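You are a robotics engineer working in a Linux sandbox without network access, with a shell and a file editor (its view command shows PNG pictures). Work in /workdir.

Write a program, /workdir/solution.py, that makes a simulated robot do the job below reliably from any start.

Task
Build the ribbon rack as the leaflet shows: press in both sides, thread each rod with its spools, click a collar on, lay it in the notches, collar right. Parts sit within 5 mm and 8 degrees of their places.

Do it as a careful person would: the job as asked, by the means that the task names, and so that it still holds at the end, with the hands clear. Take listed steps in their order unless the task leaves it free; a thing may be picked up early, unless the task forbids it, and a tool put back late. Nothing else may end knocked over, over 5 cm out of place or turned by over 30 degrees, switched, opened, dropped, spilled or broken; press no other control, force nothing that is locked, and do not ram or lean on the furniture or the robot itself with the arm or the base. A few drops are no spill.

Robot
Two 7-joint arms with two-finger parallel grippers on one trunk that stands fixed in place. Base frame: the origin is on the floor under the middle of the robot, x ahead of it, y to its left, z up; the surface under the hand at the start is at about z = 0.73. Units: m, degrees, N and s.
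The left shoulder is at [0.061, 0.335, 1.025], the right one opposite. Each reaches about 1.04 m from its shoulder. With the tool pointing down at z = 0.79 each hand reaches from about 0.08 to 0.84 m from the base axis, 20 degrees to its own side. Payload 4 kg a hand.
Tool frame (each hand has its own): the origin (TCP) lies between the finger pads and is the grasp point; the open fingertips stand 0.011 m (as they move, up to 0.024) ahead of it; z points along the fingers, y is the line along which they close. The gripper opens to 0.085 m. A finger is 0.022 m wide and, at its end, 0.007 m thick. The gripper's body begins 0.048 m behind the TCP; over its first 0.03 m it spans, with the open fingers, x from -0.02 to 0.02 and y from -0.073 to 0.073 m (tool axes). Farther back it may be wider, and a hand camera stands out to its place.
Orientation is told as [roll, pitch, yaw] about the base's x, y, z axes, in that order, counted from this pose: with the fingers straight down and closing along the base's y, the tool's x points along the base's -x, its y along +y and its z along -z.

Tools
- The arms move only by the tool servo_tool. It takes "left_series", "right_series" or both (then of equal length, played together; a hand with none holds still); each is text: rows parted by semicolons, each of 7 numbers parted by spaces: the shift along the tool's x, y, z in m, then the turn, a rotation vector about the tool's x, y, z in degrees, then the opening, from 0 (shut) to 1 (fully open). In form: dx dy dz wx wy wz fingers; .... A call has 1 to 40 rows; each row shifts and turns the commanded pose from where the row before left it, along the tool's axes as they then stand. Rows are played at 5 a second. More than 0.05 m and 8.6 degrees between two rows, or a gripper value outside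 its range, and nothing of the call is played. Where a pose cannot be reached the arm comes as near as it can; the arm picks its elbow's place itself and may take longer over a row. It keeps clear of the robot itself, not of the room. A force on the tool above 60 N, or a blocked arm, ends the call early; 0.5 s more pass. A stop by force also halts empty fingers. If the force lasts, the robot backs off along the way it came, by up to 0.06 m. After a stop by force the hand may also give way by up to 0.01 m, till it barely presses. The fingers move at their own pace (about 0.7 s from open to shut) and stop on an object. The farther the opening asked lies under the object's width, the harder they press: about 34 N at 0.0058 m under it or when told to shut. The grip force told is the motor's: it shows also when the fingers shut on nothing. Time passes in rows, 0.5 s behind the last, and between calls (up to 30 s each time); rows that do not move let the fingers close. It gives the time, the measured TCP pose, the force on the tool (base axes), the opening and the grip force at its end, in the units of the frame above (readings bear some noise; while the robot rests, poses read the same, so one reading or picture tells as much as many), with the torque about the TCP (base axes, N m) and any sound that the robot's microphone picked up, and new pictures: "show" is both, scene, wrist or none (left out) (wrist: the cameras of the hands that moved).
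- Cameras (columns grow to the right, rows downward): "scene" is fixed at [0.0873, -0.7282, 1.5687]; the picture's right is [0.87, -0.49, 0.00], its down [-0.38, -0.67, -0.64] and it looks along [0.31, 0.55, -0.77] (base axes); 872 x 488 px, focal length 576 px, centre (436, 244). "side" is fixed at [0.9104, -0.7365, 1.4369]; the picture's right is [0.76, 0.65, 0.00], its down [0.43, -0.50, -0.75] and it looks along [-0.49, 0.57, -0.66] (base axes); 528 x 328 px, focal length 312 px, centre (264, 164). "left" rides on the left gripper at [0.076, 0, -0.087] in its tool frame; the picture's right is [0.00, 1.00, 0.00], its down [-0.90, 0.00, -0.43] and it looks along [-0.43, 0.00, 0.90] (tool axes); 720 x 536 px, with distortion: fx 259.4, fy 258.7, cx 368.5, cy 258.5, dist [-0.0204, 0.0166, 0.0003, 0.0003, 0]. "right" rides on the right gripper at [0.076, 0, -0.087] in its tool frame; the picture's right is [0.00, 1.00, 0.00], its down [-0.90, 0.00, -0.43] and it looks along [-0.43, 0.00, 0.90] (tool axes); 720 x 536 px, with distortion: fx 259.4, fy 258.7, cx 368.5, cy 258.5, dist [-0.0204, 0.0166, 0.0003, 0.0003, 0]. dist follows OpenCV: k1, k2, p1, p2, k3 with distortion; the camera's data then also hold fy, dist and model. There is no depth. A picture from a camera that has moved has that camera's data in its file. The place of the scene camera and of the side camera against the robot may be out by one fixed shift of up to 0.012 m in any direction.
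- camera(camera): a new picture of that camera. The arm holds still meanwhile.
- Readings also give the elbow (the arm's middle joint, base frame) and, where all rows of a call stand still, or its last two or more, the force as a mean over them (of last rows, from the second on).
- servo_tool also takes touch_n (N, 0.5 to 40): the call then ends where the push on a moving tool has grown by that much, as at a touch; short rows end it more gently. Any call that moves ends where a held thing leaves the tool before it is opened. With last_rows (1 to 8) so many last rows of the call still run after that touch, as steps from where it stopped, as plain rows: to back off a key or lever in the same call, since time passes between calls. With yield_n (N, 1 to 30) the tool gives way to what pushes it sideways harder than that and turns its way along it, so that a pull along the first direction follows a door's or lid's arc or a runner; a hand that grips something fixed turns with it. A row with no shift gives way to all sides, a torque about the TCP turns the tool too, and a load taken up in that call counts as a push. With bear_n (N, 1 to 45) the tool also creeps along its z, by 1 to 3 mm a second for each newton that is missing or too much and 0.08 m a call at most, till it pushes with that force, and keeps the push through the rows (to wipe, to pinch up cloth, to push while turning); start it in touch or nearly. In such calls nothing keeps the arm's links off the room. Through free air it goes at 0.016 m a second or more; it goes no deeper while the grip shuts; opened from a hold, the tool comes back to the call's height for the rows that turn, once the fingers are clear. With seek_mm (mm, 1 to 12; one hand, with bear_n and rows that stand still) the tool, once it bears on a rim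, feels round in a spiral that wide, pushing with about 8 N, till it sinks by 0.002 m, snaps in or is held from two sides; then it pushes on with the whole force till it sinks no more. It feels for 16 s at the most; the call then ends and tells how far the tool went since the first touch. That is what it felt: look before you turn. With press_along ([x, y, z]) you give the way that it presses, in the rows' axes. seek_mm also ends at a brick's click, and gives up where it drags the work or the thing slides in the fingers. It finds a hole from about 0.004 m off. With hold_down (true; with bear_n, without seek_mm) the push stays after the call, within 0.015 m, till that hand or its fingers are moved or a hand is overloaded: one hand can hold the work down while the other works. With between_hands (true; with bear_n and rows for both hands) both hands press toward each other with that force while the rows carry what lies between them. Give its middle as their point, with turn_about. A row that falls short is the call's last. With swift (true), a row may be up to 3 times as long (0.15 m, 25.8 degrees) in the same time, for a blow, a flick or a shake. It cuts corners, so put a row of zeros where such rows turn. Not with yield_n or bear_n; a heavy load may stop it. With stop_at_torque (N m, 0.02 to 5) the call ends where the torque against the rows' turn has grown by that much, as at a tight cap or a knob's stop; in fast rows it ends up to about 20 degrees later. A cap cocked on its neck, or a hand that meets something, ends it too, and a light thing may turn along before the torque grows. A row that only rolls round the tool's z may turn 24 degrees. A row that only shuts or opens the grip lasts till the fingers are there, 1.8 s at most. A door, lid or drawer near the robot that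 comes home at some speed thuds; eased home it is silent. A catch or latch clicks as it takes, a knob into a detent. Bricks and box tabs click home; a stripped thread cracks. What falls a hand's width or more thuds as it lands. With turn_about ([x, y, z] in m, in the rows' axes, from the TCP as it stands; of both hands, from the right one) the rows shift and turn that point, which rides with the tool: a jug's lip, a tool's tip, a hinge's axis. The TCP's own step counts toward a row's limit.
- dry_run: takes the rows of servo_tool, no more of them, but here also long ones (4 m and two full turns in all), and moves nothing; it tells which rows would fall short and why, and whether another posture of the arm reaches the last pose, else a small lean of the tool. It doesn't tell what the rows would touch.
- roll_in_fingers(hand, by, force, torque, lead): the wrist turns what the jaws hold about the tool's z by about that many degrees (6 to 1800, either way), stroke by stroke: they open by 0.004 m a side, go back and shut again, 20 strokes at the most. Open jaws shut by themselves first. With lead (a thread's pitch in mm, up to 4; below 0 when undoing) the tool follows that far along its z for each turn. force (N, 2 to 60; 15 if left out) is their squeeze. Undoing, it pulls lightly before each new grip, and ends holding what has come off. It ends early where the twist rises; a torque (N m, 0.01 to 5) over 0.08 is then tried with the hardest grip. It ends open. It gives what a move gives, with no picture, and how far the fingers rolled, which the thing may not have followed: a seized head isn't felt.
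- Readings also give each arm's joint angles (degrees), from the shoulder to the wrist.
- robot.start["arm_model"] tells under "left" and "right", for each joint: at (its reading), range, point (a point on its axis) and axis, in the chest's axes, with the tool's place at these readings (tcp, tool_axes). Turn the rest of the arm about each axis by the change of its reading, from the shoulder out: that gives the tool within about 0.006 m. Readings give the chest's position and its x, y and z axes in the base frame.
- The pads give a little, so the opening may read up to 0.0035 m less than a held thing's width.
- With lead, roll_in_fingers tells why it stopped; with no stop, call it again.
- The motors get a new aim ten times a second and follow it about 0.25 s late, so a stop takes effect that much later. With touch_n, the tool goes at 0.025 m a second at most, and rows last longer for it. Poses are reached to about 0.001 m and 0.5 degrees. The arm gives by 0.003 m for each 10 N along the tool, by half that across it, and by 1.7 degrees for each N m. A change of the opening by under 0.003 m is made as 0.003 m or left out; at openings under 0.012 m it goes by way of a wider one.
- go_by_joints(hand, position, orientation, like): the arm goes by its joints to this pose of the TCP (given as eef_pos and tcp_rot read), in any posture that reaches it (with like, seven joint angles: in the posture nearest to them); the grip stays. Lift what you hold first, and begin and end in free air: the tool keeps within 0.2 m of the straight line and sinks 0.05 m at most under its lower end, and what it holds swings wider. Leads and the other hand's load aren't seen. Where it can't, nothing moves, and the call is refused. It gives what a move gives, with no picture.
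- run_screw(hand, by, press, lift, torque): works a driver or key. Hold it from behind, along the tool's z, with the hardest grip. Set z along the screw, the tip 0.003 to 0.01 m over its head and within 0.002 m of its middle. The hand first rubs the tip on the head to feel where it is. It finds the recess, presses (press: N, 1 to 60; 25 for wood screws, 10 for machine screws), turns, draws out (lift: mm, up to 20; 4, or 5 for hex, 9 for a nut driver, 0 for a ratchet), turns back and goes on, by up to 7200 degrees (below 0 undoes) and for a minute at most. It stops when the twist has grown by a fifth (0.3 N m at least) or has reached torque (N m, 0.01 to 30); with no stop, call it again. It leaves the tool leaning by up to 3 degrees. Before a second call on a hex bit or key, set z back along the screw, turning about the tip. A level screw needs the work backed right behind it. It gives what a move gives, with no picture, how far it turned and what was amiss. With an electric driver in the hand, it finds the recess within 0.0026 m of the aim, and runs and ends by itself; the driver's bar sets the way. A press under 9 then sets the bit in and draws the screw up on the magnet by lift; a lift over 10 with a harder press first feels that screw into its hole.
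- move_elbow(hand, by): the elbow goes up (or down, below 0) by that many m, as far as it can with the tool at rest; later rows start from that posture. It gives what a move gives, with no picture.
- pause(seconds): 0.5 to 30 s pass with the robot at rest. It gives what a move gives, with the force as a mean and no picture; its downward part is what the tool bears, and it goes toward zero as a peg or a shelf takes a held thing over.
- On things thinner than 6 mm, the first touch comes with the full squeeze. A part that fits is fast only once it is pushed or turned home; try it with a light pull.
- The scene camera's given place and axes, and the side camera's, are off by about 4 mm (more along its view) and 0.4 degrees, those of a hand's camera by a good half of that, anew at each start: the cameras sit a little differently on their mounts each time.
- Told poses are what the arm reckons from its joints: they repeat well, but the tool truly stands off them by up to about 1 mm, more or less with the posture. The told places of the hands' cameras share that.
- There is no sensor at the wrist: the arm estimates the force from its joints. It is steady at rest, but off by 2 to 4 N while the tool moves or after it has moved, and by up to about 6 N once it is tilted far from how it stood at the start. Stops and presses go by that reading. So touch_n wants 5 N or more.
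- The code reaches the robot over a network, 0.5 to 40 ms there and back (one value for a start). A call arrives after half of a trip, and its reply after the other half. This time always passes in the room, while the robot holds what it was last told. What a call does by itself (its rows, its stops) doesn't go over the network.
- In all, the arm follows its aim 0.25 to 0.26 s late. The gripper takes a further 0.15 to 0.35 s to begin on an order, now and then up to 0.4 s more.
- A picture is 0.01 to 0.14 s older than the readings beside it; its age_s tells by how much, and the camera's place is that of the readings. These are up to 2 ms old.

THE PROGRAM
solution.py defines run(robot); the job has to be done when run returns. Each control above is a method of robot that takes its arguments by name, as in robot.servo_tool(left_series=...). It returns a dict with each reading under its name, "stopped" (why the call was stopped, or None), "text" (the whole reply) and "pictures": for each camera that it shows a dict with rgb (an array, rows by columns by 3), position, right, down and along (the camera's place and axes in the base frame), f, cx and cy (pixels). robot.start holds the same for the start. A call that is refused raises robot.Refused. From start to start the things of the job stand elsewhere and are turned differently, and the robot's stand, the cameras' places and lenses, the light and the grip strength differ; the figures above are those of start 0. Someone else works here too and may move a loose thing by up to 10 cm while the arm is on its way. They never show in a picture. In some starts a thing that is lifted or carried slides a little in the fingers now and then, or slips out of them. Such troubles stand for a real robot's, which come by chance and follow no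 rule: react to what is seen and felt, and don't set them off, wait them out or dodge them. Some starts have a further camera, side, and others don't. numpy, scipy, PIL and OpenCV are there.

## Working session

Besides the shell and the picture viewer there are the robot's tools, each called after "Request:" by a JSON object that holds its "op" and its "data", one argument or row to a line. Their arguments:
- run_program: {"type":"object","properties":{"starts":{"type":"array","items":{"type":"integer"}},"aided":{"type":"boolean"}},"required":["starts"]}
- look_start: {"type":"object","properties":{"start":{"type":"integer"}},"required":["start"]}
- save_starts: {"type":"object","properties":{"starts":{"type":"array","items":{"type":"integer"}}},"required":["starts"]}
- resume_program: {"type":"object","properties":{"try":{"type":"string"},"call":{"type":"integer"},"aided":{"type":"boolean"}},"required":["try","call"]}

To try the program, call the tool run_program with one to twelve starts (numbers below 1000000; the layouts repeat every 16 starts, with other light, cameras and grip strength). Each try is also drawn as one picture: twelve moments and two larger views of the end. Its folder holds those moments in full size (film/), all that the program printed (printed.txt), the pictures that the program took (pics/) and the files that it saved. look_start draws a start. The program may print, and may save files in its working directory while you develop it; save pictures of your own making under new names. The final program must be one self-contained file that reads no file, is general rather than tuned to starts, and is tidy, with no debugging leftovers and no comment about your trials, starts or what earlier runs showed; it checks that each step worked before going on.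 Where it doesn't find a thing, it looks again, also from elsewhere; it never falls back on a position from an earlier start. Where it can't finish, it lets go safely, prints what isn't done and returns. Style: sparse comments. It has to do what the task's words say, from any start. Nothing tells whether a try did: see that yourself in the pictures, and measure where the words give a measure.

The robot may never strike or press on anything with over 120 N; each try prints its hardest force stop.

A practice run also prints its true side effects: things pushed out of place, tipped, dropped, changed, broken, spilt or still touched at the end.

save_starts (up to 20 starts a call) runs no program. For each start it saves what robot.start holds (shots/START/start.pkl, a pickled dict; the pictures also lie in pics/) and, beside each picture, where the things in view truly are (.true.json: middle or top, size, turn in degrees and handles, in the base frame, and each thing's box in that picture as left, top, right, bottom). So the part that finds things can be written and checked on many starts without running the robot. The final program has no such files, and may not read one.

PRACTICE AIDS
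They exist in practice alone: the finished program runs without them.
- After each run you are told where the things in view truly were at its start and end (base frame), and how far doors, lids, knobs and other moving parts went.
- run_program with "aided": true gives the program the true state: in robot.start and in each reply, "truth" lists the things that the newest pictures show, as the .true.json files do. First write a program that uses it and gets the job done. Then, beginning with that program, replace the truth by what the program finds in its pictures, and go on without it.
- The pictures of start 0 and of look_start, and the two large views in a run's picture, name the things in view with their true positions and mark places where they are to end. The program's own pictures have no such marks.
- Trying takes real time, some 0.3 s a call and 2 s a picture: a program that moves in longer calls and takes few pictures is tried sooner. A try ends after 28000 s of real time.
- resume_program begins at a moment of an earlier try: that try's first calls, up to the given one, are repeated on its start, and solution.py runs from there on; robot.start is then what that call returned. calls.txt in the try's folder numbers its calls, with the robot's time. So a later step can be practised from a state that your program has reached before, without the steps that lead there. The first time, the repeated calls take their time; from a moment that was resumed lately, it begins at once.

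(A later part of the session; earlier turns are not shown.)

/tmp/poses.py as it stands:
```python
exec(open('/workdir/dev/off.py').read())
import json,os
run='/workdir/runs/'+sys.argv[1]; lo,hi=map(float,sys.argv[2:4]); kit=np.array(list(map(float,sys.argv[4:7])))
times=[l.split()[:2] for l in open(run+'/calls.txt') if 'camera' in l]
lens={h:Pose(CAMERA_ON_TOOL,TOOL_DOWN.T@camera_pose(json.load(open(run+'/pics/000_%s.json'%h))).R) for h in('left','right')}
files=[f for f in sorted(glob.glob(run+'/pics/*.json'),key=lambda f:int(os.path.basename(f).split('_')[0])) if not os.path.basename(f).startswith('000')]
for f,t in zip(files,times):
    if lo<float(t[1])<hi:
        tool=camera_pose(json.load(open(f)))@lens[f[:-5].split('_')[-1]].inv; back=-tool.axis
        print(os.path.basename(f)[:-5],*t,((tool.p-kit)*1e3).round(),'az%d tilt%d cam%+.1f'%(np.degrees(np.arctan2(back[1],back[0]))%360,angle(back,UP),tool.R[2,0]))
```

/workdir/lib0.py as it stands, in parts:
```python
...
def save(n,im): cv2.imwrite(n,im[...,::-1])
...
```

Request:
{"op": "run_program", "data": {
  "starts": [144,145,146,147,148,149,150,151,152,153]
}}

```text
start 144: the program ran to its end; ended at 960 s after 535 calls; force stops 0; side effects: none; picture: runs/048_start144/film.png
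truly, at the start (base frame, m): spool rod middle [0.455, -0.018, 0.811], turned 141.0 degrees; red ribbon spool middle [0.481, -0.388, 0.75], turned -80.0 degrees; gold ribbon spool middle [0.514, 0.205, 0.75], turned -90.0 degrees; green ribbon spool middle [0.499, -0.501, 0.75], turned -68.0 degrees; white ribbon spool middle [0.67, 0.106, 0.75], turned -86.0 degrees; spool rod middle [0.515, -0.015, 0.816], turned -90.0 degrees; blue ribbon spool middle [0.419, 0.12, 0.75], turned -90.0 degrees; white ribbon spool middle [0.407, -0.539, 0.75], turned 93.0 degrees; pink ribbon spool middle [0.399, 0.287, 0.75], turned 99.0 degrees; red ribbon spool middle [0.691, 0.238, 0.75], turned 144.0 degrees; spool rod middle [0.559, -0.013, 0.802], turned 135.0 degrees; green ribbon spool middle [0.514, 0.12, 0.75], turned -90.0 degrees; pink ribbon spool middle [0.348, -0.382, 0.75], turned 157.0 degrees; gold ribbon spool middle [0.616, -0.51, 0.75], turned -109.0 degrees; blue ribbon spool middle [0.641, -0.407, 0.75], turned 169.0 degrees; stepped rack side middle [0.529, -0.275, 0.787], turned -90.0 degrees
truly, at the end (base frame, m): spool rod middle [0.591, -0.149, 0.829], turned 0.0 degrees; red ribbon spool middle [0.468, -0.113, 0.796], turned 0.0 degrees; gold ribbon spool middle [0.591, -0.159, 0.828], turned 0.0 degrees; green ribbon spool middle [0.468, -0.158, 0.796], turned 0.0 degrees; white ribbon spool middle [0.529, -0.137, 0.812], turned 0.0 degrees; spool rod middle [0.529, -0.149, 0.813], turned 0.0 degrees; blue ribbon spool middle [0.591, -0.18, 0.828], turned 0.0 degrees; white ribbon spool middle [0.468, -0.18, 0.796], turned 180.0 degrees; pink ribbon spool middle [0.591, -0.136, 0.828], turned 0.0 degrees; red ribbon spool middle [0.529,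 -0.181, 0.812], turned 179.0 degrees; spool rod middle [0.467, -0.148, 0.797], turned 180.0 degrees; green ribbon spool middle [0.591, -0.113, 0.828], turned 0.0 degrees; pink ribbon spool middle [0.529, -0.159, 0.812], turned 180.0 degrees; gold ribbon spool middle [0.467, -0.135, 0.796], turned 0.0 degrees; blue ribbon spool middle [0.529, -0.114, 0.812], turned 180.0 degrees; stepped rack side middle [0.529, -0.21, 0.795], turned -90.0 degrees

start 145: the program ran to its end; ended at 1334 s after 608 calls; force stops 0; side effects: none; picture: runs/048_start145/film.png
truly, at the start (base frame, m): spool rod middle [0.401, 0.08, 0.811], turned -26.0 degrees; red ribbon spool middle [0.439, -0.31, 0.75], turned 85.0 degrees; gold ribbon spool middle [0.464, 0.305, 0.75], turned -90.0 degrees; green ribbon spool middle [0.442, -0.483, 0.75], turned -22.0 degrees; white ribbon spool middle [0.536, 0.231, 0.75], turned 11.0 degrees; spool rod middle [0.469, 0.085, 0.815], turned -90.0 degrees; blue ribbon spool middle [0.369, 0.22, 0.75], turned -90.0 degrees; white ribbon spool middle [0.299, -0.452, 0.75], turned 173.0 degrees; pink ribbon spool middle [0.391, 0.296, 0.75], turned -177.0 degrees; red ribbon spool middle [0.658, 0.272, 0.75], turned -37.0 degrees; spool rod middle [0.637, 0.095, 0.796], turned -93.0 degrees; green ribbon spool middle [0.464, 0.22, 0.75], turned -90.0 degrees; pink ribbon spool middle [0.344, -0.336, 0.75], turned -168.0 degrees; gold ribbon spool middle [0.572, -0.453, 0.75], turned 44.0 degrees; blue ribbon spool middle [0.6, -0.341, 0.75], turned -125.0 degrees; stepped rack side middle [0.479, -0.175, 0.787], turned -90.0 degrees
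truly, at the end (base frame, m): spool rod middle [0.542, -0.049, 0.829], turned 180.0 degrees; red ribbon spool middle [0.439, -0.31, 0.75], turned 85.0 degrees; gold ribbon spool middle [0.464, 0.305, 0.75], turned -90.0 degrees; green ribbon spool middle [0.442, -0.483, 0.75], turned -22.0 degrees; white ribbon spool middle [0.482, 0.077, 0.811], turned -37.0 degrees; spool rod middle [0.485, 0.075, 0.824], turned -134.0 degrees; blue ribbon spool middle [0.542, -0.081, 0.828], turned 0.0 degrees; white ribbon spool middle [0.299, -0.452, 0.75], turned 173.0 degrees; pink ribbon spool middle [0.542, -0.036, 0.828], turned 0.0 degrees; red ribbon spool middle [0.492, 0.07, 0.852], turned -49.0 degrees; spool rod middle [0.569, 0.085, 0.815], turned 151.0 degrees; green ribbon spool middle [0.542, -0.013, 0.828], turned 0.0 degrees; pink ribbon spool middle [0.487, 0.074, 0.832], turned 164.0 degrees; gold ribbon spool middle [0.542, -0.058, 0.828], turned 180.0 degrees; blue ribbon spool middle [0.477, 0.08, 0.79], turned -134.0 degrees; stepped rack side middle [0.479, 0.014, 0.795], turned -90.0 degrees
Given up (there is no room to take the next part). Still to do: click its collar on, lay the middle rod in its notches, thread the front rod, click its collar on, lay the front rod in its notches.

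start 146: the program ran to its end; ended at 989 s after 528 calls; force stops 0; side effects: none; picture: runs/048_start146/film.png
truly, at the start (base frame, m): spool rod middle [0.421, 0.278, 0.764], turned 44.0 degrees; red ribbon spool middle [0.514, -0.2, 0.75], turned -90.0 degrees; gold ribbon spool middle [0.514, 0.405, 0.75], turned -90.0 degrees; green ribbon spool middle [0.506, -0.357, 0.75], turned 81.0 degrees; white ribbon spool middle [0.613, 0.365, 0.75], turned 167.0 degrees; spool rod middle [0.611, 0.219, 0.751], turned -62.0 degrees; blue ribbon spool middle [0.426, 0.314, 0.75], turned -128.0 degrees; white ribbon spool middle [0.371, -0.327, 0.75], turned 49.0 degrees; pink ribbon spool middle [0.418, 0.481, 0.75], turned 124.0 degrees; red ribbon spool middle [0.689, 0.415, 0.75], turned -26.0 degrees; spool rod middle [0.619, 0.185, 0.815], turned -91.0 degrees; green ribbon spool middle [0.514, 0.32, 0.75], turned -90.0 degrees; pink ribbon spool middle [0.366, -0.191, 0.75], turned 117.0 degrees; gold ribbon spool middle [0.62, -0.331, 0.75], turned -55.0 degrees; blue ribbon spool middle [0.586, -0.23, 0.75], turned -111.0 degrees; stepped rack side middle [0.529, -0.075, 0.787], turned -90.0 degrees
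truly, at the end (base frame, m): spool rod middle [0.591, 0.05, 0.829], turned 180.0 degrees; red ribbon spool middle [0.468, 0.088, 0.796], turned 0.0 degrees; gold ribbon spool middle [0.468, 0.065, 0.796], turned 1.0 degrees; green ribbon spool middle [0.469, 0.042, 0.796], turned 180.0 degrees; white ribbon spool middle [0.53, 0.064, 0.812], turned 180.0 degrees; spool rod middle [0.53, 0.051, 0.813], turned 0.0 degrees; blue ribbon spool middle [0.53, 0.086, 0.812], turned 180.0 degrees; white ribbon spool middle [0.468, 0.02, 0.796], turned 180.0 degrees; pink ribbon spool middle [0.53, 0.041, 0.812], turned 180.0 degrees; red ribbon spool middle [0.53, 0.019, 0.812], turned 0.0 degrees; spool rod middle [0.468, 0.052, 0.797], turned 0.0 degrees; green ribbon spool middle [0.592, 0.086, 0.828], turned 0.0 degrees; pink ribbon spool middle [0.592, 0.064, 0.828], turned 0.0 degrees; gold ribbon spool middle [0.591, 0.041, 0.828], turned 180.0 degrees; blue ribbon spool middle [0.591, 0.019, 0.828], turned 0.0 degrees; stepped rack side middle [0.53, 0.112, 0.795], turned -90.0 degrees

start 147: the program ran to its end; ended at 892 s after 485 calls; force stops 0; side effects: none; picture: runs/048_start147/film.png
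truly, at the start (base frame, m): spool rod middle [0.335, 0.065, 0.811], turned -162.0 degrees; red ribbon spool middle [0.454, -0.372, 0.75], turned -110.0 degrees; gold ribbon spool middle [0.464, 0.305, 0.75], turned -90.0 degrees; green ribbon spool middle [0.451, -0.452, 0.75], turned 161.0 degrees; white ribbon spool middle [0.634, 0.212, 0.75], turned 2.0 degrees; spool rod middle [0.469, 0.085, 0.815], turned -84.0 degrees; blue ribbon spool middle [0.389, 0.256, 0.75], turned 75.0 degrees; white ribbon spool middle [0.336, -0.397, 0.75], turned -31.0 degrees; pink ribbon spool middle [0.369, 0.381, 0.75], turned 180.0 degrees; red ribbon spool middle [0.633, 0.287, 0.75], turned -46.0 degrees; spool rod middle [0.47, 0.114, 0.751], turned 67.0 degrees; green ribbon spool middle [0.461, 0.228, 0.75], turned -171.0 degrees; pink ribbon spool middle [0.369, -0.3, 0.75], turned -90.0 degrees; gold ribbon spool middle [0.588, -0.451, 0.75], turned 32.0 degrees; blue ribbon spool middle [0.64, -0.365, 0.75], turned 111.0 degrees; stepped rack side middle [0.479, -0.175, 0.787], turned -90.0 degrees
truly, at the end (base frame, m): spool rod middle [0.541, -0.049, 0.829], turned 0.0 degrees; red ribbon spool middle [0.418, -0.014, 0.796], turned 0.0 degrees; gold ribbon spool middle [0.541, -0.058, 0.828], turned 0.0 degrees; green ribbon spool middle [0.417, -0.059, 0.796], turned 180.0 degrees; white ribbon spool middle [0.479, -0.037, 0.812], turned 0.0 degrees; spool rod middle [0.479, -0.05, 0.813], turned 0.0 degrees; blue ribbon spool middle [0.48, -0.014, 0.812], turned 180.0 degrees; white ribbon spool middle [0.418, -0.081, 0.796], turned 0.0 degrees; pink ribbon spool middle [0.541, -0.036, 0.828], turned 0.0 degrees; red ribbon spool middle [0.479, -0.081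, 0.812], turned -1.0 degrees; spool rod middle [0.418, -0.05, 0.797], turned 0.0 degrees; green ribbon spool middle [0.541, -0.013, 0.828], turned 0.0 degrees; pink ribbon spool middle [0.48, -0.059, 0.812], turned 0.0 degrees; gold ribbon spool middle [0.418, -0.037, 0.796], turned -180.0 degrees; blue ribbon spool middle [0.541, -0.08, 0.828], turned 0.0 degrees; stepped rack side middle [0.479, 0.012, 0.795], turned -90.0 degrees

start 148: the program ran to its end; ended at 836 s after 460 calls; force stops 0; side effects: none; picture: runs/048_start148/film.png
truly, at the start (base frame, m): spool rod middle [0.469, 0.085, 0.815], turned -90.0 degrees; red ribbon spool middle [0.543, -0.385, 0.75], turned 146.0 degrees; gold ribbon spool middle [0.564, 0.305, 0.75], turned -90.0 degrees; green ribbon spool middle [0.617, -0.46, 0.75], turned 85.0 degrees; white ribbon spool middle [0.687, 0.225, 0.75], turned 83.0 degrees; spool rod middle [0.569, 0.085, 0.815], turned -90.0 degrees; blue ribbon spool middle [0.469, 0.22, 0.75], turned -90.0 degrees; white ribbon spool middle [0.454, -0.467, 0.75], turned 38.0 degrees; pink ribbon spool middle [0.481, 0.371, 0.75], turned 67.0 degrees; red ribbon spool middle [0.695, 0.388, 0.75], turned -35.0 degrees; spool rod middle [0.669, 0.085, 0.815], turned -90.0 degrees; green ribbon spool middle [0.564, 0.22, 0.75], turned -90.0 degrees; pink ribbon spool middle [0.434, -0.313, 0.75], turned 121.0 degrees; gold ribbon spool middle [0.716, -0.416, 0.75], turned 141.0 degrees; blue ribbon spool middle [0.659, -0.3, 0.75], turned -90.0 degrees; stepped rack side middle [0.579, -0.175, 0.787], turned -90.0 degrees
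truly, at the end (base frame, m): spool rod middle [0.64, -0.049, 0.829], turned -180.0 degrees; red ribbon spool middle [0.516, -0.013, 0.796], turned 180.0 degrees; gold ribbon spool middle [0.516, -0.036, 0.796], turned -1.0 degrees; green ribbon spool middle [0.64, -0.013, 0.828], turned 0.0 degrees; white ribbon spool middle [0.578, -0.037, 0.812], turned 180.0 degrees; spool rod middle [0.578, -0.05, 0.813], turned 0.0 degrees; blue ribbon spool middle [0.578, -0.014, 0.812], turned 0.0 degrees; white ribbon spool middle [0.516, -0.08, 0.796], turned 0.0 degrees; pink ribbon spool middle [0.64, -0.036, 0.828], turned 0.0 degrees; red ribbon spool middle [0.578, -0.081, 0.812], turned -1.0 degrees; spool rod middle [0.516, -0.049, 0.797], turned 0.0 degrees; green ribbon spool middle [0.516, -0.059, 0.796], turned 180.0 degrees; pink ribbon spool middle [0.578, -0.059, 0.812], turned 180.0 degrees; gold ribbon spool middle [0.64, -0.058, 0.828], turned 0.0 degrees; blue ribbon spool middle [0.64, -0.08, 0.828], turned 180.0 degrees; stepped rack side middle [0.578, 0.013, 0.795], turned -90.0 degrees

start 149: the program ran to its end; ended at 891 s after 487 calls; force stops 0; side effects: none; picture: runs/048_start149/film.png
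truly, at the start (base frame, m): spool rod middle [0.57, -0.042, 0.751], turned 85.0 degrees; red ribbon spool middle [0.564, -0.4, 0.75], turned -90.0 degrees; gold ribbon spool middle [0.564, 0.205, 0.75], turned -90.0 degrees; green ribbon spool middle [0.541, -0.51, 0.75], turned -89.0 degrees; white ribbon spool middle [0.733, 0.117, 0.75], turned -65.0 degrees; spool rod middle [0.569, -0.015, 0.815], turned -90.0 degrees; blue ribbon spool middle [0.469, 0.12, 0.75], turned -90.0 degrees; white ribbon spool middle [0.468, -0.537, 0.75], turned -28.0 degrees; pink ribbon spool middle [0.492, 0.203, 0.75], turned 0.0 degrees; red ribbon spool middle [0.692, 0.287, 0.75], turned 106.0 degrees; spool rod middle [0.669, -0.015, 0.815], turned -90.0 degrees; green ribbon spool middle [0.564, 0.12, 0.75], turned -90.0 degrees; pink ribbon spool middle [0.469, -0.4, 0.75], turned -90.0 degrees; gold ribbon spool middle [0.655, -0.45, 0.75], turned -136.0 degrees; blue ribbon spool middle [0.764, -0.427, 0.75], turned -21.0 degrees; stepped rack side middle [0.579, -0.275, 0.787], turned -90.0 degrees
truly, at the end (base frame, m): spool rod middle [0.642, -0.15, 0.829], turned 180.0 degrees; red ribbon spool middle [0.518, -0.114, 0.796], turned 0.0 degrees; gold ribbon spool middle [0.518, -0.137, 0.796], turned 0.0 degrees; green ribbon spool middle [0.518, -0.159, 0.796], turned 0.0 degrees; white ribbon spool middle [0.58, -0.137, 0.812], turned 0.0 degrees; spool rod middle [0.58, -0.15, 0.813], turned 0.0 degrees; blue ribbon spool middle [0.58, -0.114, 0.812], turned 0.0 degrees; white ribbon spool middle [0.518, -0.181, 0.796], turned 0.0 degrees; pink ribbon spool middle [0.642, -0.137, 0.828], turned 180.0 degrees; red ribbon spool middle [0.58, -0.181,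 0.812], turned 180.0 degrees; spool rod middle [0.518, -0.15, 0.797], turned 0.0 degrees; green ribbon spool middle [0.642, -0.115, 0.828], turned 0.0 degrees; pink ribbon spool middle [0.58, -0.159, 0.812], turned 0.0 degrees; gold ribbon spool middle [0.642, -0.159, 0.828], turned 0.0 degrees; blue ribbon spool middle [0.642, -0.182, 0.828], turned 180.0 degrees; stepped rack side middle [0.58, -0.088, 0.795], turned -90.0 degrees

start 150: the program ran to its end; ended at 1619 s after 943 calls; force stops 0; side effects: none; picture: runs/048_start150/film.png
truly, at the start (base frame, m): spool rod middle [0.652, 0.13, 0.751], turned -92.0 degrees; red ribbon spool middle [0.664, -0.3, 0.75], turned -90.0 degrees; gold ribbon spool middle [0.664, 0.305, 0.75], turned -90.0 degrees; green ribbon spool middle [0.718, -0.48, 0.75], turned -159.0 degrees; white ribbon spool middle [0.759, 0.22, 0.75], turned -90.0 degrees; spool rod middle [0.669, 0.085, 0.815], turned -90.0 degrees; blue ribbon spool middle [0.579, 0.231, 0.75], turned -66.0 degrees; white ribbon spool middle [0.542, -0.441, 0.75], turned -162.0 degrees; pink ribbon spool middle [0.569, 0.305, 0.75], turned -90.0 degrees; red ribbon spool middle [0.863, 0.249, 0.75], turned -106.0 degrees; spool rod middle [0.777, -0.003, 0.763], turned 0.0 degrees; green ribbon spool middle [0.664, 0.22, 0.75], turned -90.0 degrees; pink ribbon spool middle [0.569, -0.3, 0.75], turned -90.0 degrees; gold ribbon spool middle [0.826, -0.434, 0.75], turned -65.0 degrees; blue ribbon spool middle [0.735, -0.392, 0.75], turned -86.0 degrees; stepped rack side middle [0.679, -0.175, 0.787], turned -90.0 degrees
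truly, at the end (base frame, m): spool rod middle [0.592, -0.054, 0.797], turned 2.0 degrees; red ribbon spool middle [0.591, -0.018, 0.796], turned 2.0 degrees; gold ribbon spool middle [0.592, -0.041, 0.796], turned 2.0 degrees; green ribbon spool middle [0.714, -0.013, 0.828], turned -178.0 degrees; white ribbon spool middle [0.654, -0.038, 0.812], turned 2.0 degrees; spool rod middle [0.655, -0.051, 0.813], turned 2.0 degrees; blue ribbon spool middle [0.653, -0.015, 0.812], turned 2.0 degrees; white ribbon spool middle [0.594, -0.085, 0.796], turned -178.0 degrees; pink ribbon spool middle [0.715, -0.035, 0.828], turned -178.0 degrees; red ribbon spool middle [0.656, -0.082, 0.812], turned 2.0 degrees; spool rod middle [0.715, -0.049, 0.829], turned 2.0 degrees; green ribbon spool middle [0.593, -0.064, 0.796], turned 2.0 degrees; pink ribbon spool middle [0.655, -0.061, 0.812], turned 2.0 degrees; gold ribbon spool middle [0.716, -0.058, 0.828], turned -178.0 degrees; blue ribbon spool middle [0.717, -0.08, 0.828], turned -178.0 degrees; stepped rack side middle [0.656, -0.112, 0.795], turned -88.0 degrees

start 151: the program ran to its end; ended at 1079 s after 605 calls; force stops 0; side effects: none; picture: runs/048_start151/film.png
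truly, at the start (base frame, m): spool rod middle [0.468, 0.186, 0.815], turned -92.0 degrees; red ribbon spool middle [0.552, -0.188, 0.75], turned 53.0 degrees; gold ribbon spool middle [0.564, 0.405, 0.75], turned -90.0 degrees; green ribbon spool middle [0.575, -0.323, 0.75], turned 108.0 degrees; white ribbon spool middle [0.684, 0.336, 0.75], turned 10.0 degrees; spool rod middle [0.474, 0.148, 0.751], turned -55.0 degrees; blue ribbon spool middle [0.485, 0.359, 0.75], turned -113.0 degrees; white ribbon spool middle [0.453, -0.358, 0.75], turned -98.0 degrees; pink ribbon spool middle [0.448, 0.445, 0.75], turned 29.0 degrees; red ribbon spool middle [0.705, 0.482, 0.75], turned 142.0 degrees; spool rod middle [0.669, 0.185, 0.815], turned -90.0 degrees; green ribbon spool middle [0.564, 0.32, 0.75], turned -90.0 degrees; pink ribbon spool middle [0.423, -0.182, 0.75], turned -164.0 degrees; gold ribbon spool middle [0.698, -0.317, 0.75], turned -152.0 degrees; blue ribbon spool middle [0.659, -0.2, 0.75], turned -90.0 degrees; stepped rack side middle [0.579, -0.075, 0.787], turned -90.0 degrees
truly, at the end (base frame, m): spool rod middle [0.643, 0.051, 0.829], turned 0.0 degrees; red ribbon spool middle [0.52, 0.087, 0.796], turned 180.0 degrees; gold ribbon spool middle [0.643, 0.042, 0.828], turned 0.0 degrees; green ribbon spool middle [0.643, 0.087, 0.828], turned 0.0 degrees; white ribbon spool middle [0.583, 0.063, 0.812], turned 0.0 degrees; spool rod middle [0.582, 0.05, 0.813], turned 0.0 degrees; blue ribbon spool middle [0.583, 0.085, 0.812], turned 0.0 degrees; white ribbon spool middle [0.52, 0.02, 0.796], turned 0.0 degrees; pink ribbon spool middle [0.582, 0.041, 0.812], turned 0.0 degrees; red ribbon spool middle [0.582, 0.019, 0.812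], turned 180.0 degrees; spool rod middle [0.52, 0.051, 0.797], turned 0.0 degrees; green ribbon spool middle [0.52, 0.042, 0.796], turned 180.0 degrees; pink ribbon spool middle [0.643, 0.064, 0.828], turned 0.0 degrees; gold ribbon spool middle [0.52, 0.065, 0.796], turned 0.0 degrees; blue ribbon spool middle [0.643, 0.02, 0.828], turned 0.0 degrees; stepped rack side middle [0.582, 0.113, 0.795], turned -90.0 degrees

start 152: the program ran to its end; ended at 892 s after 499 calls; force stops 0; side effects: none; picture: runs/048_start152/film.png
truly, at the start (base frame, m): spool rod middle [0.565, 0.102, 0.758], turned -112.0 degrees; red ribbon spool middle [0.564, -0.25, 0.75], turned -90.0 degrees; gold ribbon spool middle [0.564, 0.355, 0.75], turned -90.0 degrees; green ribbon spool middle [0.558, -0.376, 0.75], turned -169.0 degrees; white ribbon spool middle [0.703, 0.285, 0.75], turned 96.0 degrees; spool rod middle [0.569, 0.135, 0.815], turned -89.0 degrees; blue ribbon spool middle [0.469, 0.27, 0.75], turned -90.0 degrees; white ribbon spool middle [0.433, -0.324, 0.75], turned 117.0 degrees; pink ribbon spool middle [0.435, 0.343, 0.75], turned 35.0 degrees; red ribbon spool middle [0.733, 0.356, 0.75], turned 89.0 degrees; spool rod middle [0.669, 0.135, 0.815], turned -90.0 degrees; green ribbon spool middle [0.563, 0.257, 0.75], turned -7.0 degrees; pink ribbon spool middle [0.434, -0.244, 0.75], turned 11.0 degrees; gold ribbon spool middle [0.635, -0.404, 0.75], turned -74.0 degrees; blue ribbon spool middle [0.691, -0.242, 0.75], turned 1.0 degrees; stepped rack side middle [0.579, -0.125, 0.787], turned -90.0 degrees
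truly, at the end (base frame, m): spool rod middle [0.644, 0.0, 0.829], turned 180.0 degrees; red ribbon spool middle [0.52, 0.037, 0.796], turned 0.0 degrees; gold ribbon spool middle [0.52, 0.015, 0.796], turned 0.0 degrees; green ribbon spool middle [0.644, 0.036, 0.828], turned 0.0 degrees; white ribbon spool middle [0.581, 0.012, 0.812], turned -1.0 degrees; spool rod middle [0.581, -0.001, 0.813], turned -1.0 degrees; blue ribbon spool middle [0.582, 0.034, 0.812], turned -1.0 degrees; white ribbon spool middle [0.519, -0.03, 0.796], turned 180.0 degrees; pink ribbon spool middle [0.644, 0.013, 0.828], turned 180.0 degrees; red ribbon spool middle [0.58, -0.032, 0.812], turned 179.0 degrees; spool rod middle [0.519, 0.001, 0.797], turned 0.0 degrees; green ribbon spool middle [0.52, -0.008, 0.796], turned 0.0 degrees; pink ribbon spool middle [0.581, -0.01, 0.812], turned -1.0 degrees; gold ribbon spool middle [0.644, -0.01, 0.828], turned 180.0 degrees; blue ribbon spool middle [0.643, -0.032, 0.828], turned 180.0 degrees; stepped rack side middle [0.581, -0.061, 0.795], turned -90.0 degrees

start 153: the program ran to its end; ended at 948 s after 534 calls; force stops 0; side effects: none; picture: runs/048_start153/film.png
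truly, at the start (base frame, m): spool rod middle [0.511, 0.288, 0.751], turned 156.0 degrees; red ribbon spool middle [0.617, -0.216, 0.75], turned -160.0 degrees; gold ribbon spool middle [0.614, 0.405, 0.75], turned -90.0 degrees; green ribbon spool middle [0.645, -0.358, 0.75], turned 129.0 degrees; white ribbon spool middle [0.727, 0.356, 0.75], turned 101.0 degrees; spool rod middle [0.619, 0.185, 0.815], turned -89.0 degrees; blue ribbon spool middle [0.491, 0.327, 0.75], turned 12.0 degrees; white ribbon spool middle [0.555, -0.383, 0.75], turned 32.0 degrees; pink ribbon spool middle [0.519, 0.405, 0.75], turned -90.0 degrees; red ribbon spool middle [0.708, 0.444, 0.75], turned 55.0 degrees; spool rod middle [0.634, 0.229, 0.751], turned 76.0 degrees; green ribbon spool middle [0.614, 0.32, 0.75], turned -90.0 degrees; pink ribbon spool middle [0.519, -0.2, 0.75], turned -90.0 degrees; gold ribbon spool middle [0.768, -0.344, 0.75], turned -50.0 degrees; blue ribbon spool middle [0.799, -0.209, 0.75], turned 46.0 degrees; stepped rack side middle [0.629, -0.075, 0.787], turned -90.0 degrees
truly, at the end (base frame, m): spool rod middle [0.566, 0.051, 0.797], turned 180.0 degrees; red ribbon spool middle [0.566, 0.086, 0.796], turned 180.0 degrees; gold ribbon spool middle [0.689, 0.04, 0.828], turned 0.0 degrees; green ribbon spool middle [0.566, 0.041, 0.796], turned 180.0 degrees; white ribbon spool middle [0.627, 0.062, 0.812], turned 180.0 degrees; spool rod middle [0.627, 0.049, 0.813], turned 0.0 degrees; blue ribbon spool middle [0.628, 0.085, 0.812], turned 0.0 degrees; white ribbon spool middle [0.566, 0.019, 0.796], turned 180.0 degrees; pink ribbon spool middle [0.628, 0.04, 0.812], turned 0.0 degrees; red ribbon spool middle [0.627, 0.018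, 0.812], turned 180.0 degrees; spool rod middle [0.689, 0.049, 0.829], turned 180.0 degrees; green ribbon spool middle [0.69, 0.084, 0.828], turned 0.0 degrees; pink ribbon spool middle [0.69, 0.062, 0.828], turned 0.0 degrees; gold ribbon spool middle [0.566, 0.064, 0.796], turned 0.0 degrees; blue ribbon spool middle [0.689, 0.017, 0.828], turned 180.0 degrees; stepped rack side middle [0.628, 0.112, 0.795], turned -90.0 degrees
```

View /workdir/runs/048_start145/film.png

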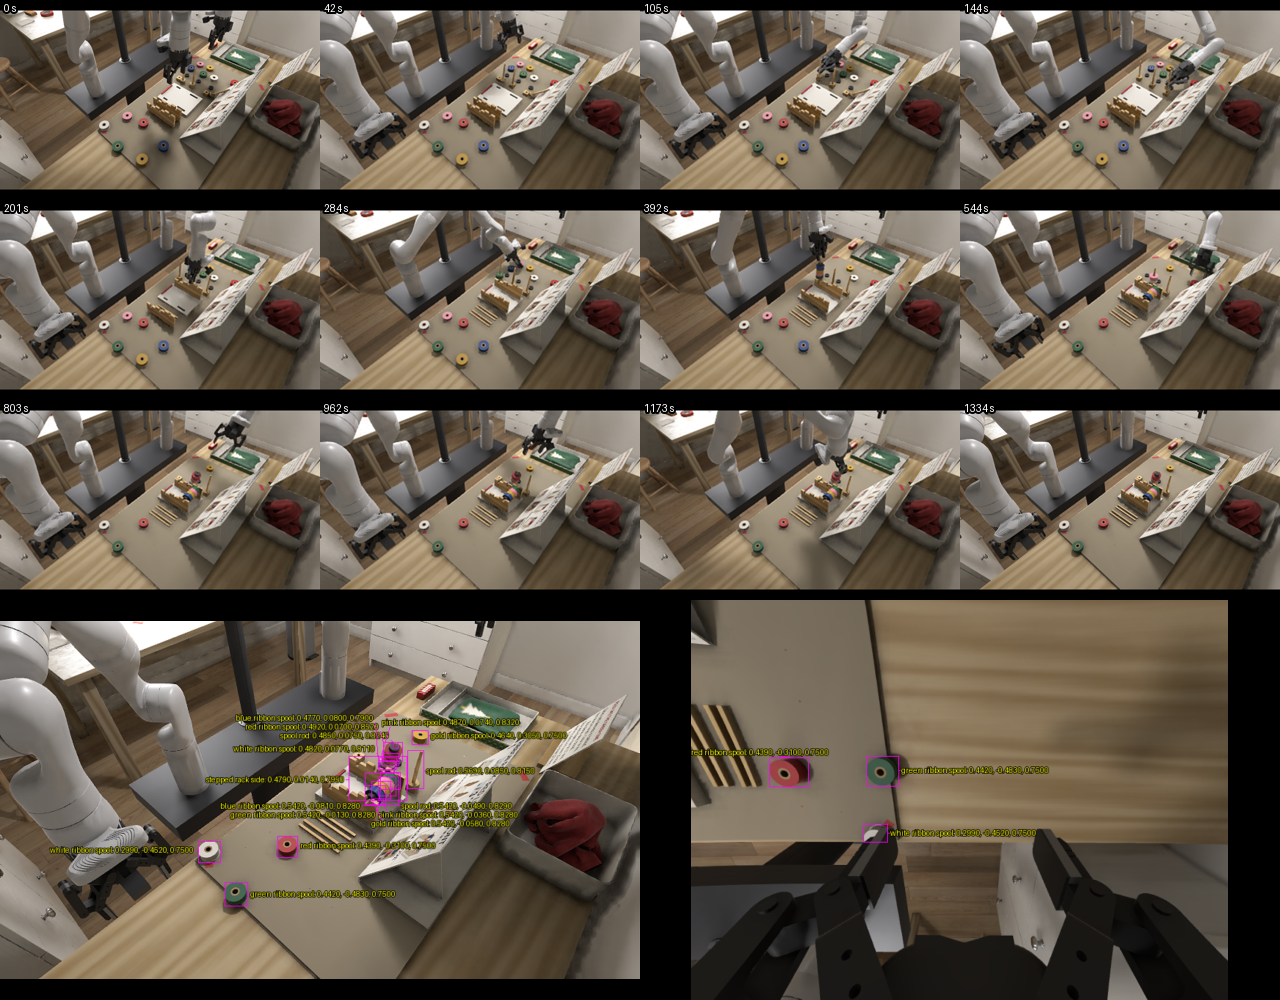

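```bash
cd /workdir; python3 /tmp/poses.py 048_start145 450 1000 0.475 -0.05 0.739
```

```text
292_right 256 459.2 [-35. 187. 185.] az120 tilt37 cam+0.6
299_right 262 473.4 [ -9. 138. 184.] az119 tilt38 cam+0.6
302_right 265 477.2 [ 58. 280.  82.] az199 tilt37 cam+0.6
310_right 272 489.1 [-65. 135. 185.] az179 tilt38 cam+0.6
316_right 278 502.2 [ -9. 133. 184.] az179 tilt39 cam+0.6
321_left 283 513.5 [-129. -283.   84.] az90 tilt38 cam+0.6
329_left 290 528.2 [ -6. 192. 185.] az89 tilt38 cam+0.6
335_left 296 540.3 [ -6. 139. 184.] az89 tilt38 cam+0.6
339_left 299 543.5 [182. 326.  82.] az109 tilt38 cam+0.6
346_left 306 555.6 [  5. 193. 185.] az79 tilt38 cam+0.6
348_left 308 557.4 [ 15. 191. 184.] az70 tilt35 cam+0.6
350_left 310 559.1 [ 15. 190. 184.] az69 tilt38 cam+0.6
356_left 316 570.5 [ -5. 140. 184.] az70 tilt38 cam+0.6
360_left 319 577.5 [-93. 197.  86.] az234 tilt14 cam+0.3
367_left 326 589.1 [-22.  89. 186.] az250 tilt15 cam+0.3
373_left 332 598.1 [ -7. 132. 183.] az249 tilt16 cam+0.3
392_left 350 621.6 [ -1. 146. 138.] az65 tilt69 cam-0.9
401_left 359 639.6 [-75. 189. 228.] az210 tilt14 cam-0.1
406_left 363 650.0 [ 22. 332. 231.] az59 tilt4 cam-0.0
409_left 366 652.0 [ 50. 265. 266.] az73 tilt32 cam-0.3
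412_left 369 656.0 [ 45. 140. 268.] az339 tilt9 cam-0.1
417_right 374 663.2 [  35. -335.  243.] az338 tilt12 cam+0.0
420_right 377 666.2 [ -69. -266.  238.] az258 tilt17 cam+0.2
423_right 380 670.1 [-122.  132.  259.] az183 tilt29 cam-0.4
427_right 384 680.2 [ 28.  97. 252.] az286 tilt19 cam-0.3
431_right 387 713.2 [  62. -245.  225.] az30 tilt19 cam+0.3
434_right 390 715.4 [ -61. -216.  222.] az114 tilt8 cam+0.1
438_right 394 726.7 [-135.  112.  235.] az192 tilt34 cam-0.3
442_right 398 737.5 [ 46.  61. 274.] az291 tilt24 cam-0.3
448_left 403 750.7 [-158.  208.  210.] az190 tilt44 cam+0.4
452_left 407 763.5 [ -7. 355. 262.] az122 tilt8 cam-0.1
455_left 410 765.7 [ 56. 297. 256.] az74 tilt38 cam-0.2
458_left 413 772.5 [ 79. 234. 276.] az44 tilt18 cam+0.1
462_left 416 806.5 [-14. 210. 251.] az162 tilt8 cam-0.1
466_left 420 816.2 [ 13. 335. 253.] az78 tilt3 cam-0.0
469_left 423 818.3 [ 41. 279. 275.] az77 tilt33 cam-0.3
472_left 426 823.7 [115. 145. 287.] az12 tilt9 cam-0.1
477_right 431 830.7 [  42. -232.  244.] az48 tilt21 cam-0.3
480_right 434 835.7 [ -20. -188.  276.] az105 tilt7 cam-0.1
483_right 437 838.7 [-135.  132.  283.] az178 tilt28 cam-0.5
487_right 440 847.2 [ 74.  80. 250.] az306 tilt27 cam-0.3
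490_right 443 880.1 [  39. -184.  231.] az61 tilt28 cam+0.1
493_right 446 884.0 [ -82. -204.  265.] az114 tilt12 cam+0.1
498_right 450 893.9 [-150.  118.  273.] az184 tilt32 cam-0.5
502_right 454 903.3 [-14. 109. 234.] az253 tilt19 cam-0.3
507_left 459 913.5 [-52. 225. 252.] az110 tilt9 cam-0.0
511_left 463 924.0 [-17. 411. 225.] az112 tilt21 cam-0.2
514_left 466 926.4 [ 33. 240. 280.] az77 tilt26 cam-0.3
517_left 469 931.9 [ 56. 171. 263.] az3 tilt12 cam-0.2
521_left 472 966.8 [-18. 185. 218.] az198 tilt13 cam-0.2
525_left 476 977.1 [ -0. 355. 246.] az114 tilt8 cam-0.1
528_left 479 979.5 [ 86. 252. 242.] az60 tilt35 cam-0.2
531_left 482 983.1 [ 50. 160. 281.] az13 tilt9 cam-0.1
536_right 487 989.9 [  45. -301.  266.] az2 tilt13 cam-0.2
539_right 490 995.3 [ -60. -190.  225.] az93 tilt7 cam-0.0
542_right 493 998.1 [-96. 124. 232.] az181 tilt28 cam-0.5
```

```bash
cd /workdir; sed -n 332,360p runs/048_start145/calls.txt | tr '\n' ';'; python3 -c "
from PIL import Image
fs=['373_left','392_left','401_left','412_left','423_right','448_left']
W=Image.new('RGB',(2160,1072))
for i,f in enumerate(fs): W.paste(Image.open('runs/048_start145/pics/%s.png'%f),((i%3)*720,(i//3)*536))
W.save('v/a145.png')"; sed -n 110,334p src/40_scene.py
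```

```text
332 598.1 s camera;333 599.3 s servo_tool;334 599.3 s dry_run;335 601.2 s servo_tool;336 603.6 s servo_tool;337 604.7 s servo_tool;338 605.8 s servo_tool;339 606.9 s servo_tool;340 608.0 s servo_tool;341 609.1 s servo_tool;342 610.2 s servo_tool;343 611.3 s servo_tool;344 612.4 s servo_tool;345 613.5 s servo_tool;346 615.0 s servo_tool;347 617.9 s servo_tool;348 617.9 s dry_run;349 621.6 s servo_tool;350 621.6 s camera;351 623.6 s servo_tool;352 625.9 s servo_tool;353 627.9 s servo_tool;354 630.0 s servo_tool;355 630.1 s dry_run;356 632.8 s servo_tool;357 632.9 s dry_run;358 639.6 s servo_tool;359 639.6 s camera;360 639.8 s dry_run;            shot.mount = HERE
            guesses.append(Guess(Pads(shot.tool), 0.2, 2, shots=[shot]))
        adjust(guesses, shots, self.parts, slide, (4, 3, 2, 1.5), arms + shots)

    def register(self, shot):
        """Trims the shot's mount to the known parts, if it shows enough of them."""
        fixed = [Guess(part, 0.01, 0.01) for part in self.parts]
        support, count = adjust(fixed, [shot], self.parts, 0, (4, 3, 2), [shot])
        if support @ count < 0.5 * count.sum() + 20:
            shot.mount = HERE

    def mat_colour(self, shot):
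        if shot.mat_colour is None:
            patches = grid(np.arange(-180, 150, 10), np.r_[-420:-200:10, 100:420:10], [0]).reshape(-1, 3)
            colours, seen = shot.colours(self.kit @ (patches * MM))
            shot.mat_colour = np.median(colours[seen], axis=0) if seen.sum() > 20 else np.float32(150)
        return shot.mat_colour

    def colour_at(self, pose, patch, shots):
        """The colour of a patch, given as points and normals in that frame."""
        points, normals, colours = pose @ patch[0], patch[1] @ pose.R.T, []
        for shot in shots:
            seen = shot.sees(points, self.solids()) & (angle(shot.pose.p - points, normals) < 68)
            colours += list(sample(shot.image, shot.project(points))[seen] / self.mat_colour(shot))
        return name_colour(np.median(colours, axis=0)) if len(colours) > 3 else None

    def read_leaflet(self, shot):
        """The rows' colours, back row first and each from flange to collar."""
        page = self.leaflet.pose
        slides = grid(np.arange(-12, 13), np.arange(-12, 13), [0]).reshape(-1, 3) * MM @ page.R.T
        score, slide = best_shift(self.leaflet, [shot], [], slides)
        cell = grid([-1.5, 0, 1.5], [-5, 0, 5], [0]).reshape(-1, 3) * MM
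        rows = [[self.colour_at(page.shifted(slide), (cell + mm(x, y, 0), UP), [shot]) for x in Leaflet.CELLS]
                for y in Leaflet.ROWS]
        if score < 0.3 or any(colour not in HUES for row in rows for colour in row):
            raise Trouble("the leaflet cannot be read")
        self.rows = [row + [Collar.colour] for row in rows]
        self.rings += [Spool(colour) for row in rows for colour in row]

    def fit(self, part, shots, slide=0.0):
        """Refines the part's pose if the pictures bear it out. Returns how well they do; None if it is out of view."""
        before, guess = part.pose, self.guess(part, shots)
        support, count = (a[0] for a in adjust([guess], shots, self.parts, slide))
        if support < part.sure or count < 25:
            part.pose = before
        return support if count >= 25 else None

    def shows_colours(self, part, shots):
        if isinstance(part, Ring):
            return self.colour_at(part.pose, part.skin(), shots) == part.colour
        return self.miscoloured(part, shots) < 2

    def miscoloured(self, part, shots):
        """How many of the spools on a rod show a colour that is not theirs."""
        spools = enumerate(part.rings[:4]) if isinstance(part, Rod) else []
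        return sum(self.colour_at(part.ring_pose(i, spool), spool.girth(), shots) not in (spool.colour, None)
                   for i, spool in spools)

    def overlaps(self, part, pose, depth=5 * MM):
        solids = self.solids(part, *self.holders) + self.leaflet.solids + [TABLE.at(self.kit.advanced(-3 * MM))]
        return clearance([pose], part.beads, solids)[0] < -depth

    def review(self, shots):
        """Forgets the places of the parts that the pictures show to be gone."""
        for shot in shots:
            self.register(shot)
        for part in self.movable:
            support = self.fit(part, shots, 4 * MM) if part.pose else None
            if isinstance(part, Rod) and part.pose and part.rings and not part.fastened:
                self.recount(part, shots)
                support = self.fit(part, shots)
            if support is not None and support < part.sure:
                part.lose()

    def recount(self, rod, shots):
        """Takes from the top of a rod's list the rings that are not on it."""
        rings, fits = rod.rings, [(0, len(rod.rings), rod.pose)]
        for count in range(len(rings), -1, -1):
            rod.rings, rod.pose = rings[:count], max(fits)[2]
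            support = self.fit(rod, shots) or 0
            if support >= rod.sure:
                fits.append((support + 0.04 * count, count, rod.pose))
        _, count, rod.pose = max(fits)
        rod.rings = rings[:count]
        self.rings += rings[count:]

    def search(self, shots):
        """Looks for the missing parts all over the mat."""
        corners = self.kit @ grid(*np.transpose(MAT)).reshape(-1, 3)
        chart = Chart(shots, corners.min(0), corners.max(0))
        self.search_rests(chart, (Base, Side, Spool))
        self.search_rests(chart, [Side], 0, Base.HEIGHT * MM)
        self.search_sides(shots)
        self.search_bare_rods(shots)
        for rod in self.rods:
            if rod.rings and not rod.pose:
                self.search_loaded_rod(rod, shots)
        for attitude, floor in ((0, 0), (1, 0), (2, 0), (0, Base.HEIGHT), (2, Base.HEIGHT), (1, Base.HEIGHT)):
            self.search_rests(chart, (Spool, Collar), attitude, floor * MM)
        for ring in self.rings:
            if not ring.pose:
                self.search_by_colour(ring, [ring.colour], shots)

    def search_rests(self, chart, kinds, attitude=0, floor=0.0):
        for kind in kinds:
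            wanted = [part for part in self.missing if type(part) is kind]
            if not wanted:
                continue
            places = chart.candidates(wanted[0], self.kit.p[2] + floor, attitude, 22 if issubclass(kind, Ring) else 4)
            for (score, pose), part in itertools.product(places, wanted):
                if score > 0.25 and not part.pose:
                    part.pose = pose
                    if not self.shows_colours(part, chart.shots) or self.overlaps(part, pose):
                        part.pose = None
                    elif (self.fit(part, chart.shots, 3 * MM) or 0) < part.sure:
                        part.pose = None

    def likeness(self, shot, colour):
        """How much each pixel looks like bare wood, a collar, or ribbon of that colour."""
        rgb = np.maximum(shot.image / self.mat_colour(shot), 0.05)
        brightness = rgb.max(2)
        hue = rgb / brightness[..., None]
        if colour == "wood":
            red, green, blue = np.log(rgb).transpose(2, 0, 1)
            warm, ruddy = red - blue, red - green
            margins = ((warm + 0.22 * np.clip(red, -0.2, 0.7) - 0.09) / 0.07, (0.12 + 0.3 * warm - ruddy) / 0.05,
                       (ruddy + 0.07) / 0.04)
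        elif colour == "black":
            margins = (0.72 - brightness) / 0.15, (hue[..., 2] - 0.8) / 0.1, (hue.min(2) - 0.55) / 0.1
        else:
            off = {name: norm(hue - HUES[name]) for name in HUES}
            margins = ((0.3 - off[colour]) / 0.1, off[colour] == np.min(list(off.values()), axis=0),
                       (brightness - (1.1 if colour == "white" else 0.25)) / 0.1)
        return np.float32(np.prod(np.clip(margins, 0, 1), axis=0))

    def cloud(self, shots, colours, sights):
        """Points that show these colours in the pictures that have them in sight, and belong to no known part."""
        def showing(points):
            points, (hits, views) = self.kit @ points, np.zeros((2, len(points)))
            for shot, image in zip(shots, maps):
                hit, seen = shot.read(image, points)
                hits, views = hits + seen * hit[:, 0], views + seen
                points, hits, views = (a[views - hits < 1.5] for a in (points, hits, views))
            return points[(views > 1 + ("wood" in colours)) & (hits > 0.78 * views)]

        maps = [np.dstack([np.max([self.likeness(shot, colour) for colour in colours], axis=0), np.float32(sight)])
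                for shot, sight in zip(shots, sights)]
        space = grid(*(np.arange(a + 3 * MM, b, 4 * MM, np.float32) for a, b in zip(*MAT)))
        points = in_batches(showing, 60000, space.reshape(-1, 3))
        for solid in self.surroundings():
            points = points[solid.distance(points) > 2 * MM]
        return points[self.leaflet.solids[0].distance(points) > 12 * MM]

    def silhouette(self, part, shots):
        """For a wooden part, leaving out of account the wood that is known."""
        wood = [solid for other in self.holders + self.sides + self.rods for solid in other.solids]
        wood += self.base.solids[len(Base.BOARD):]
        return Silhouette(part, shots, self.likeness, [shot.sight(self.parts, wood) for shot in shots])

    def slim_things(self, shot):
        """The picture's sight, without the broad stretches of wood."""
        wood = self.likeness(shot, "wood") > 0.1
        broad = cv2.dilate(np.float32(cv2.blur(np.float32(wood), (71, 71)) > 0.72), np.ones((51, 51)))
        return shot.sight(self.parts) * (1 - broad * wood)

    def search_sides(self, shots):
        """Finds sides however they lie or lean."""
        for side in self.sides:
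            if not side.pose:
                silhouette = self.silhouette(side, shots)
                cloud = self.cloud(shots, ["wood"], silhouette.sights)
                poses = silhouette.scatter(cloud[norm(cloud - self.kit.p) < 0.36], self.surroundings())
                poses = silhouette.fits(poses)[:3]
                flips = [Pose(Side.CENTRE) @ spun(axis, 180) @ Pose(-Side.CENTRE) for axis in np.eye(3)]
                poses += [pose @ flip for pose in poses for flip in flips]
                self.settle(side, silhouette.fits(poses)[:5], shots)

    def search_bare_rods(self, shots):
        wanted = [rod for rod in self.rods if not rod.pose and not rod.rings]
        if not wanted:
            return
        poses = [block.seat for block in self.blocks]
        for middle, axis in stretches(self.cloud(shots, ["wood"], map(self.slim_things, shots)), 16):
            poses += [Pose(middle, swing(UP, way * axis)) @ Pose(-Rod.CENTRE) for way in (1, -1)]
        for _ in range(len(wanted) + 1):
            poses = self.silhouette(wanted[0], shots).fits(poses)
            if any(self.settle(wanted[0], [pose], shots) for pose in poses[:10]):
                wanted.pop(0)
            if not wanted:
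                return

    def search_loaded_rod(self, rod, shots):
        """Without its collar clicked on, it may have shed some of its rings."""
        rings, usual = list(rod.rings), [block.seat for block in self.blocks]
        usual += [self.base.notches(row) for row in range(3) if self.base.pose]
        while rod.rings and not self.settle(rod, usual, shots):
            self.search_by_colour(rod, {ring.colour for ring in rod.rings} - {"white", "black"} or {"white"}, shots)
            if rod.pose or rod.fastened:
                break
            rod.rings.pop()
        self.search_bare_rods(shots)
        rod.rings = rings
        if rod.pose and not rod.fastened:
            self.recount(rod, shots)

    def search_by_colour(self, part, colours, shots):
        """Finds a ring or a loaded rod wherever and however it lies."""
        silhouette = Silhouette(part, shots, self.likeness, [shot.sight(self.parts) for shot in shots])
        poses = silhouette.scatter(self.cloud(shots, colours, silhouette.sights), self.surroundings())
        poses = silhouette.fits(poses, 0.4 if isinstance(part, Rod) else 0.55)
        self.settle(part, [pose for pose in poses if not self.overlaps(part, pose, 10 * MM)][:6], shots)

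    def settle(self, part, poses, shots):
        """Gives the part the best pose near one of these, if the pictures bear one out."""
        fits = [(part.sure, None)]
        for pose, reach in itertools.product(poses, (0, 22) if isinstance(part, Rod) else [0]):
            part.pose = pose
            adjust([Guess(part, 4, 4)], shots, self.parts, 0, (5, 3))
            slides = np.arange(-reach, reach + 1)[:, None] * MM * part.pose.axis
            part.pose = part.pose.shifted(best_shift(part, shots, self.parts, slides)[1])
            support = self.fit(part, shots) or 0
            if support >= part.sure and not self.overlaps(part, part.pose) and self.shows_colours(part, shots):
                fits.append((support, part.pose))
        part.pose = max(fits, key=lambda fit: fit[0])[1]
        return part.pose
```

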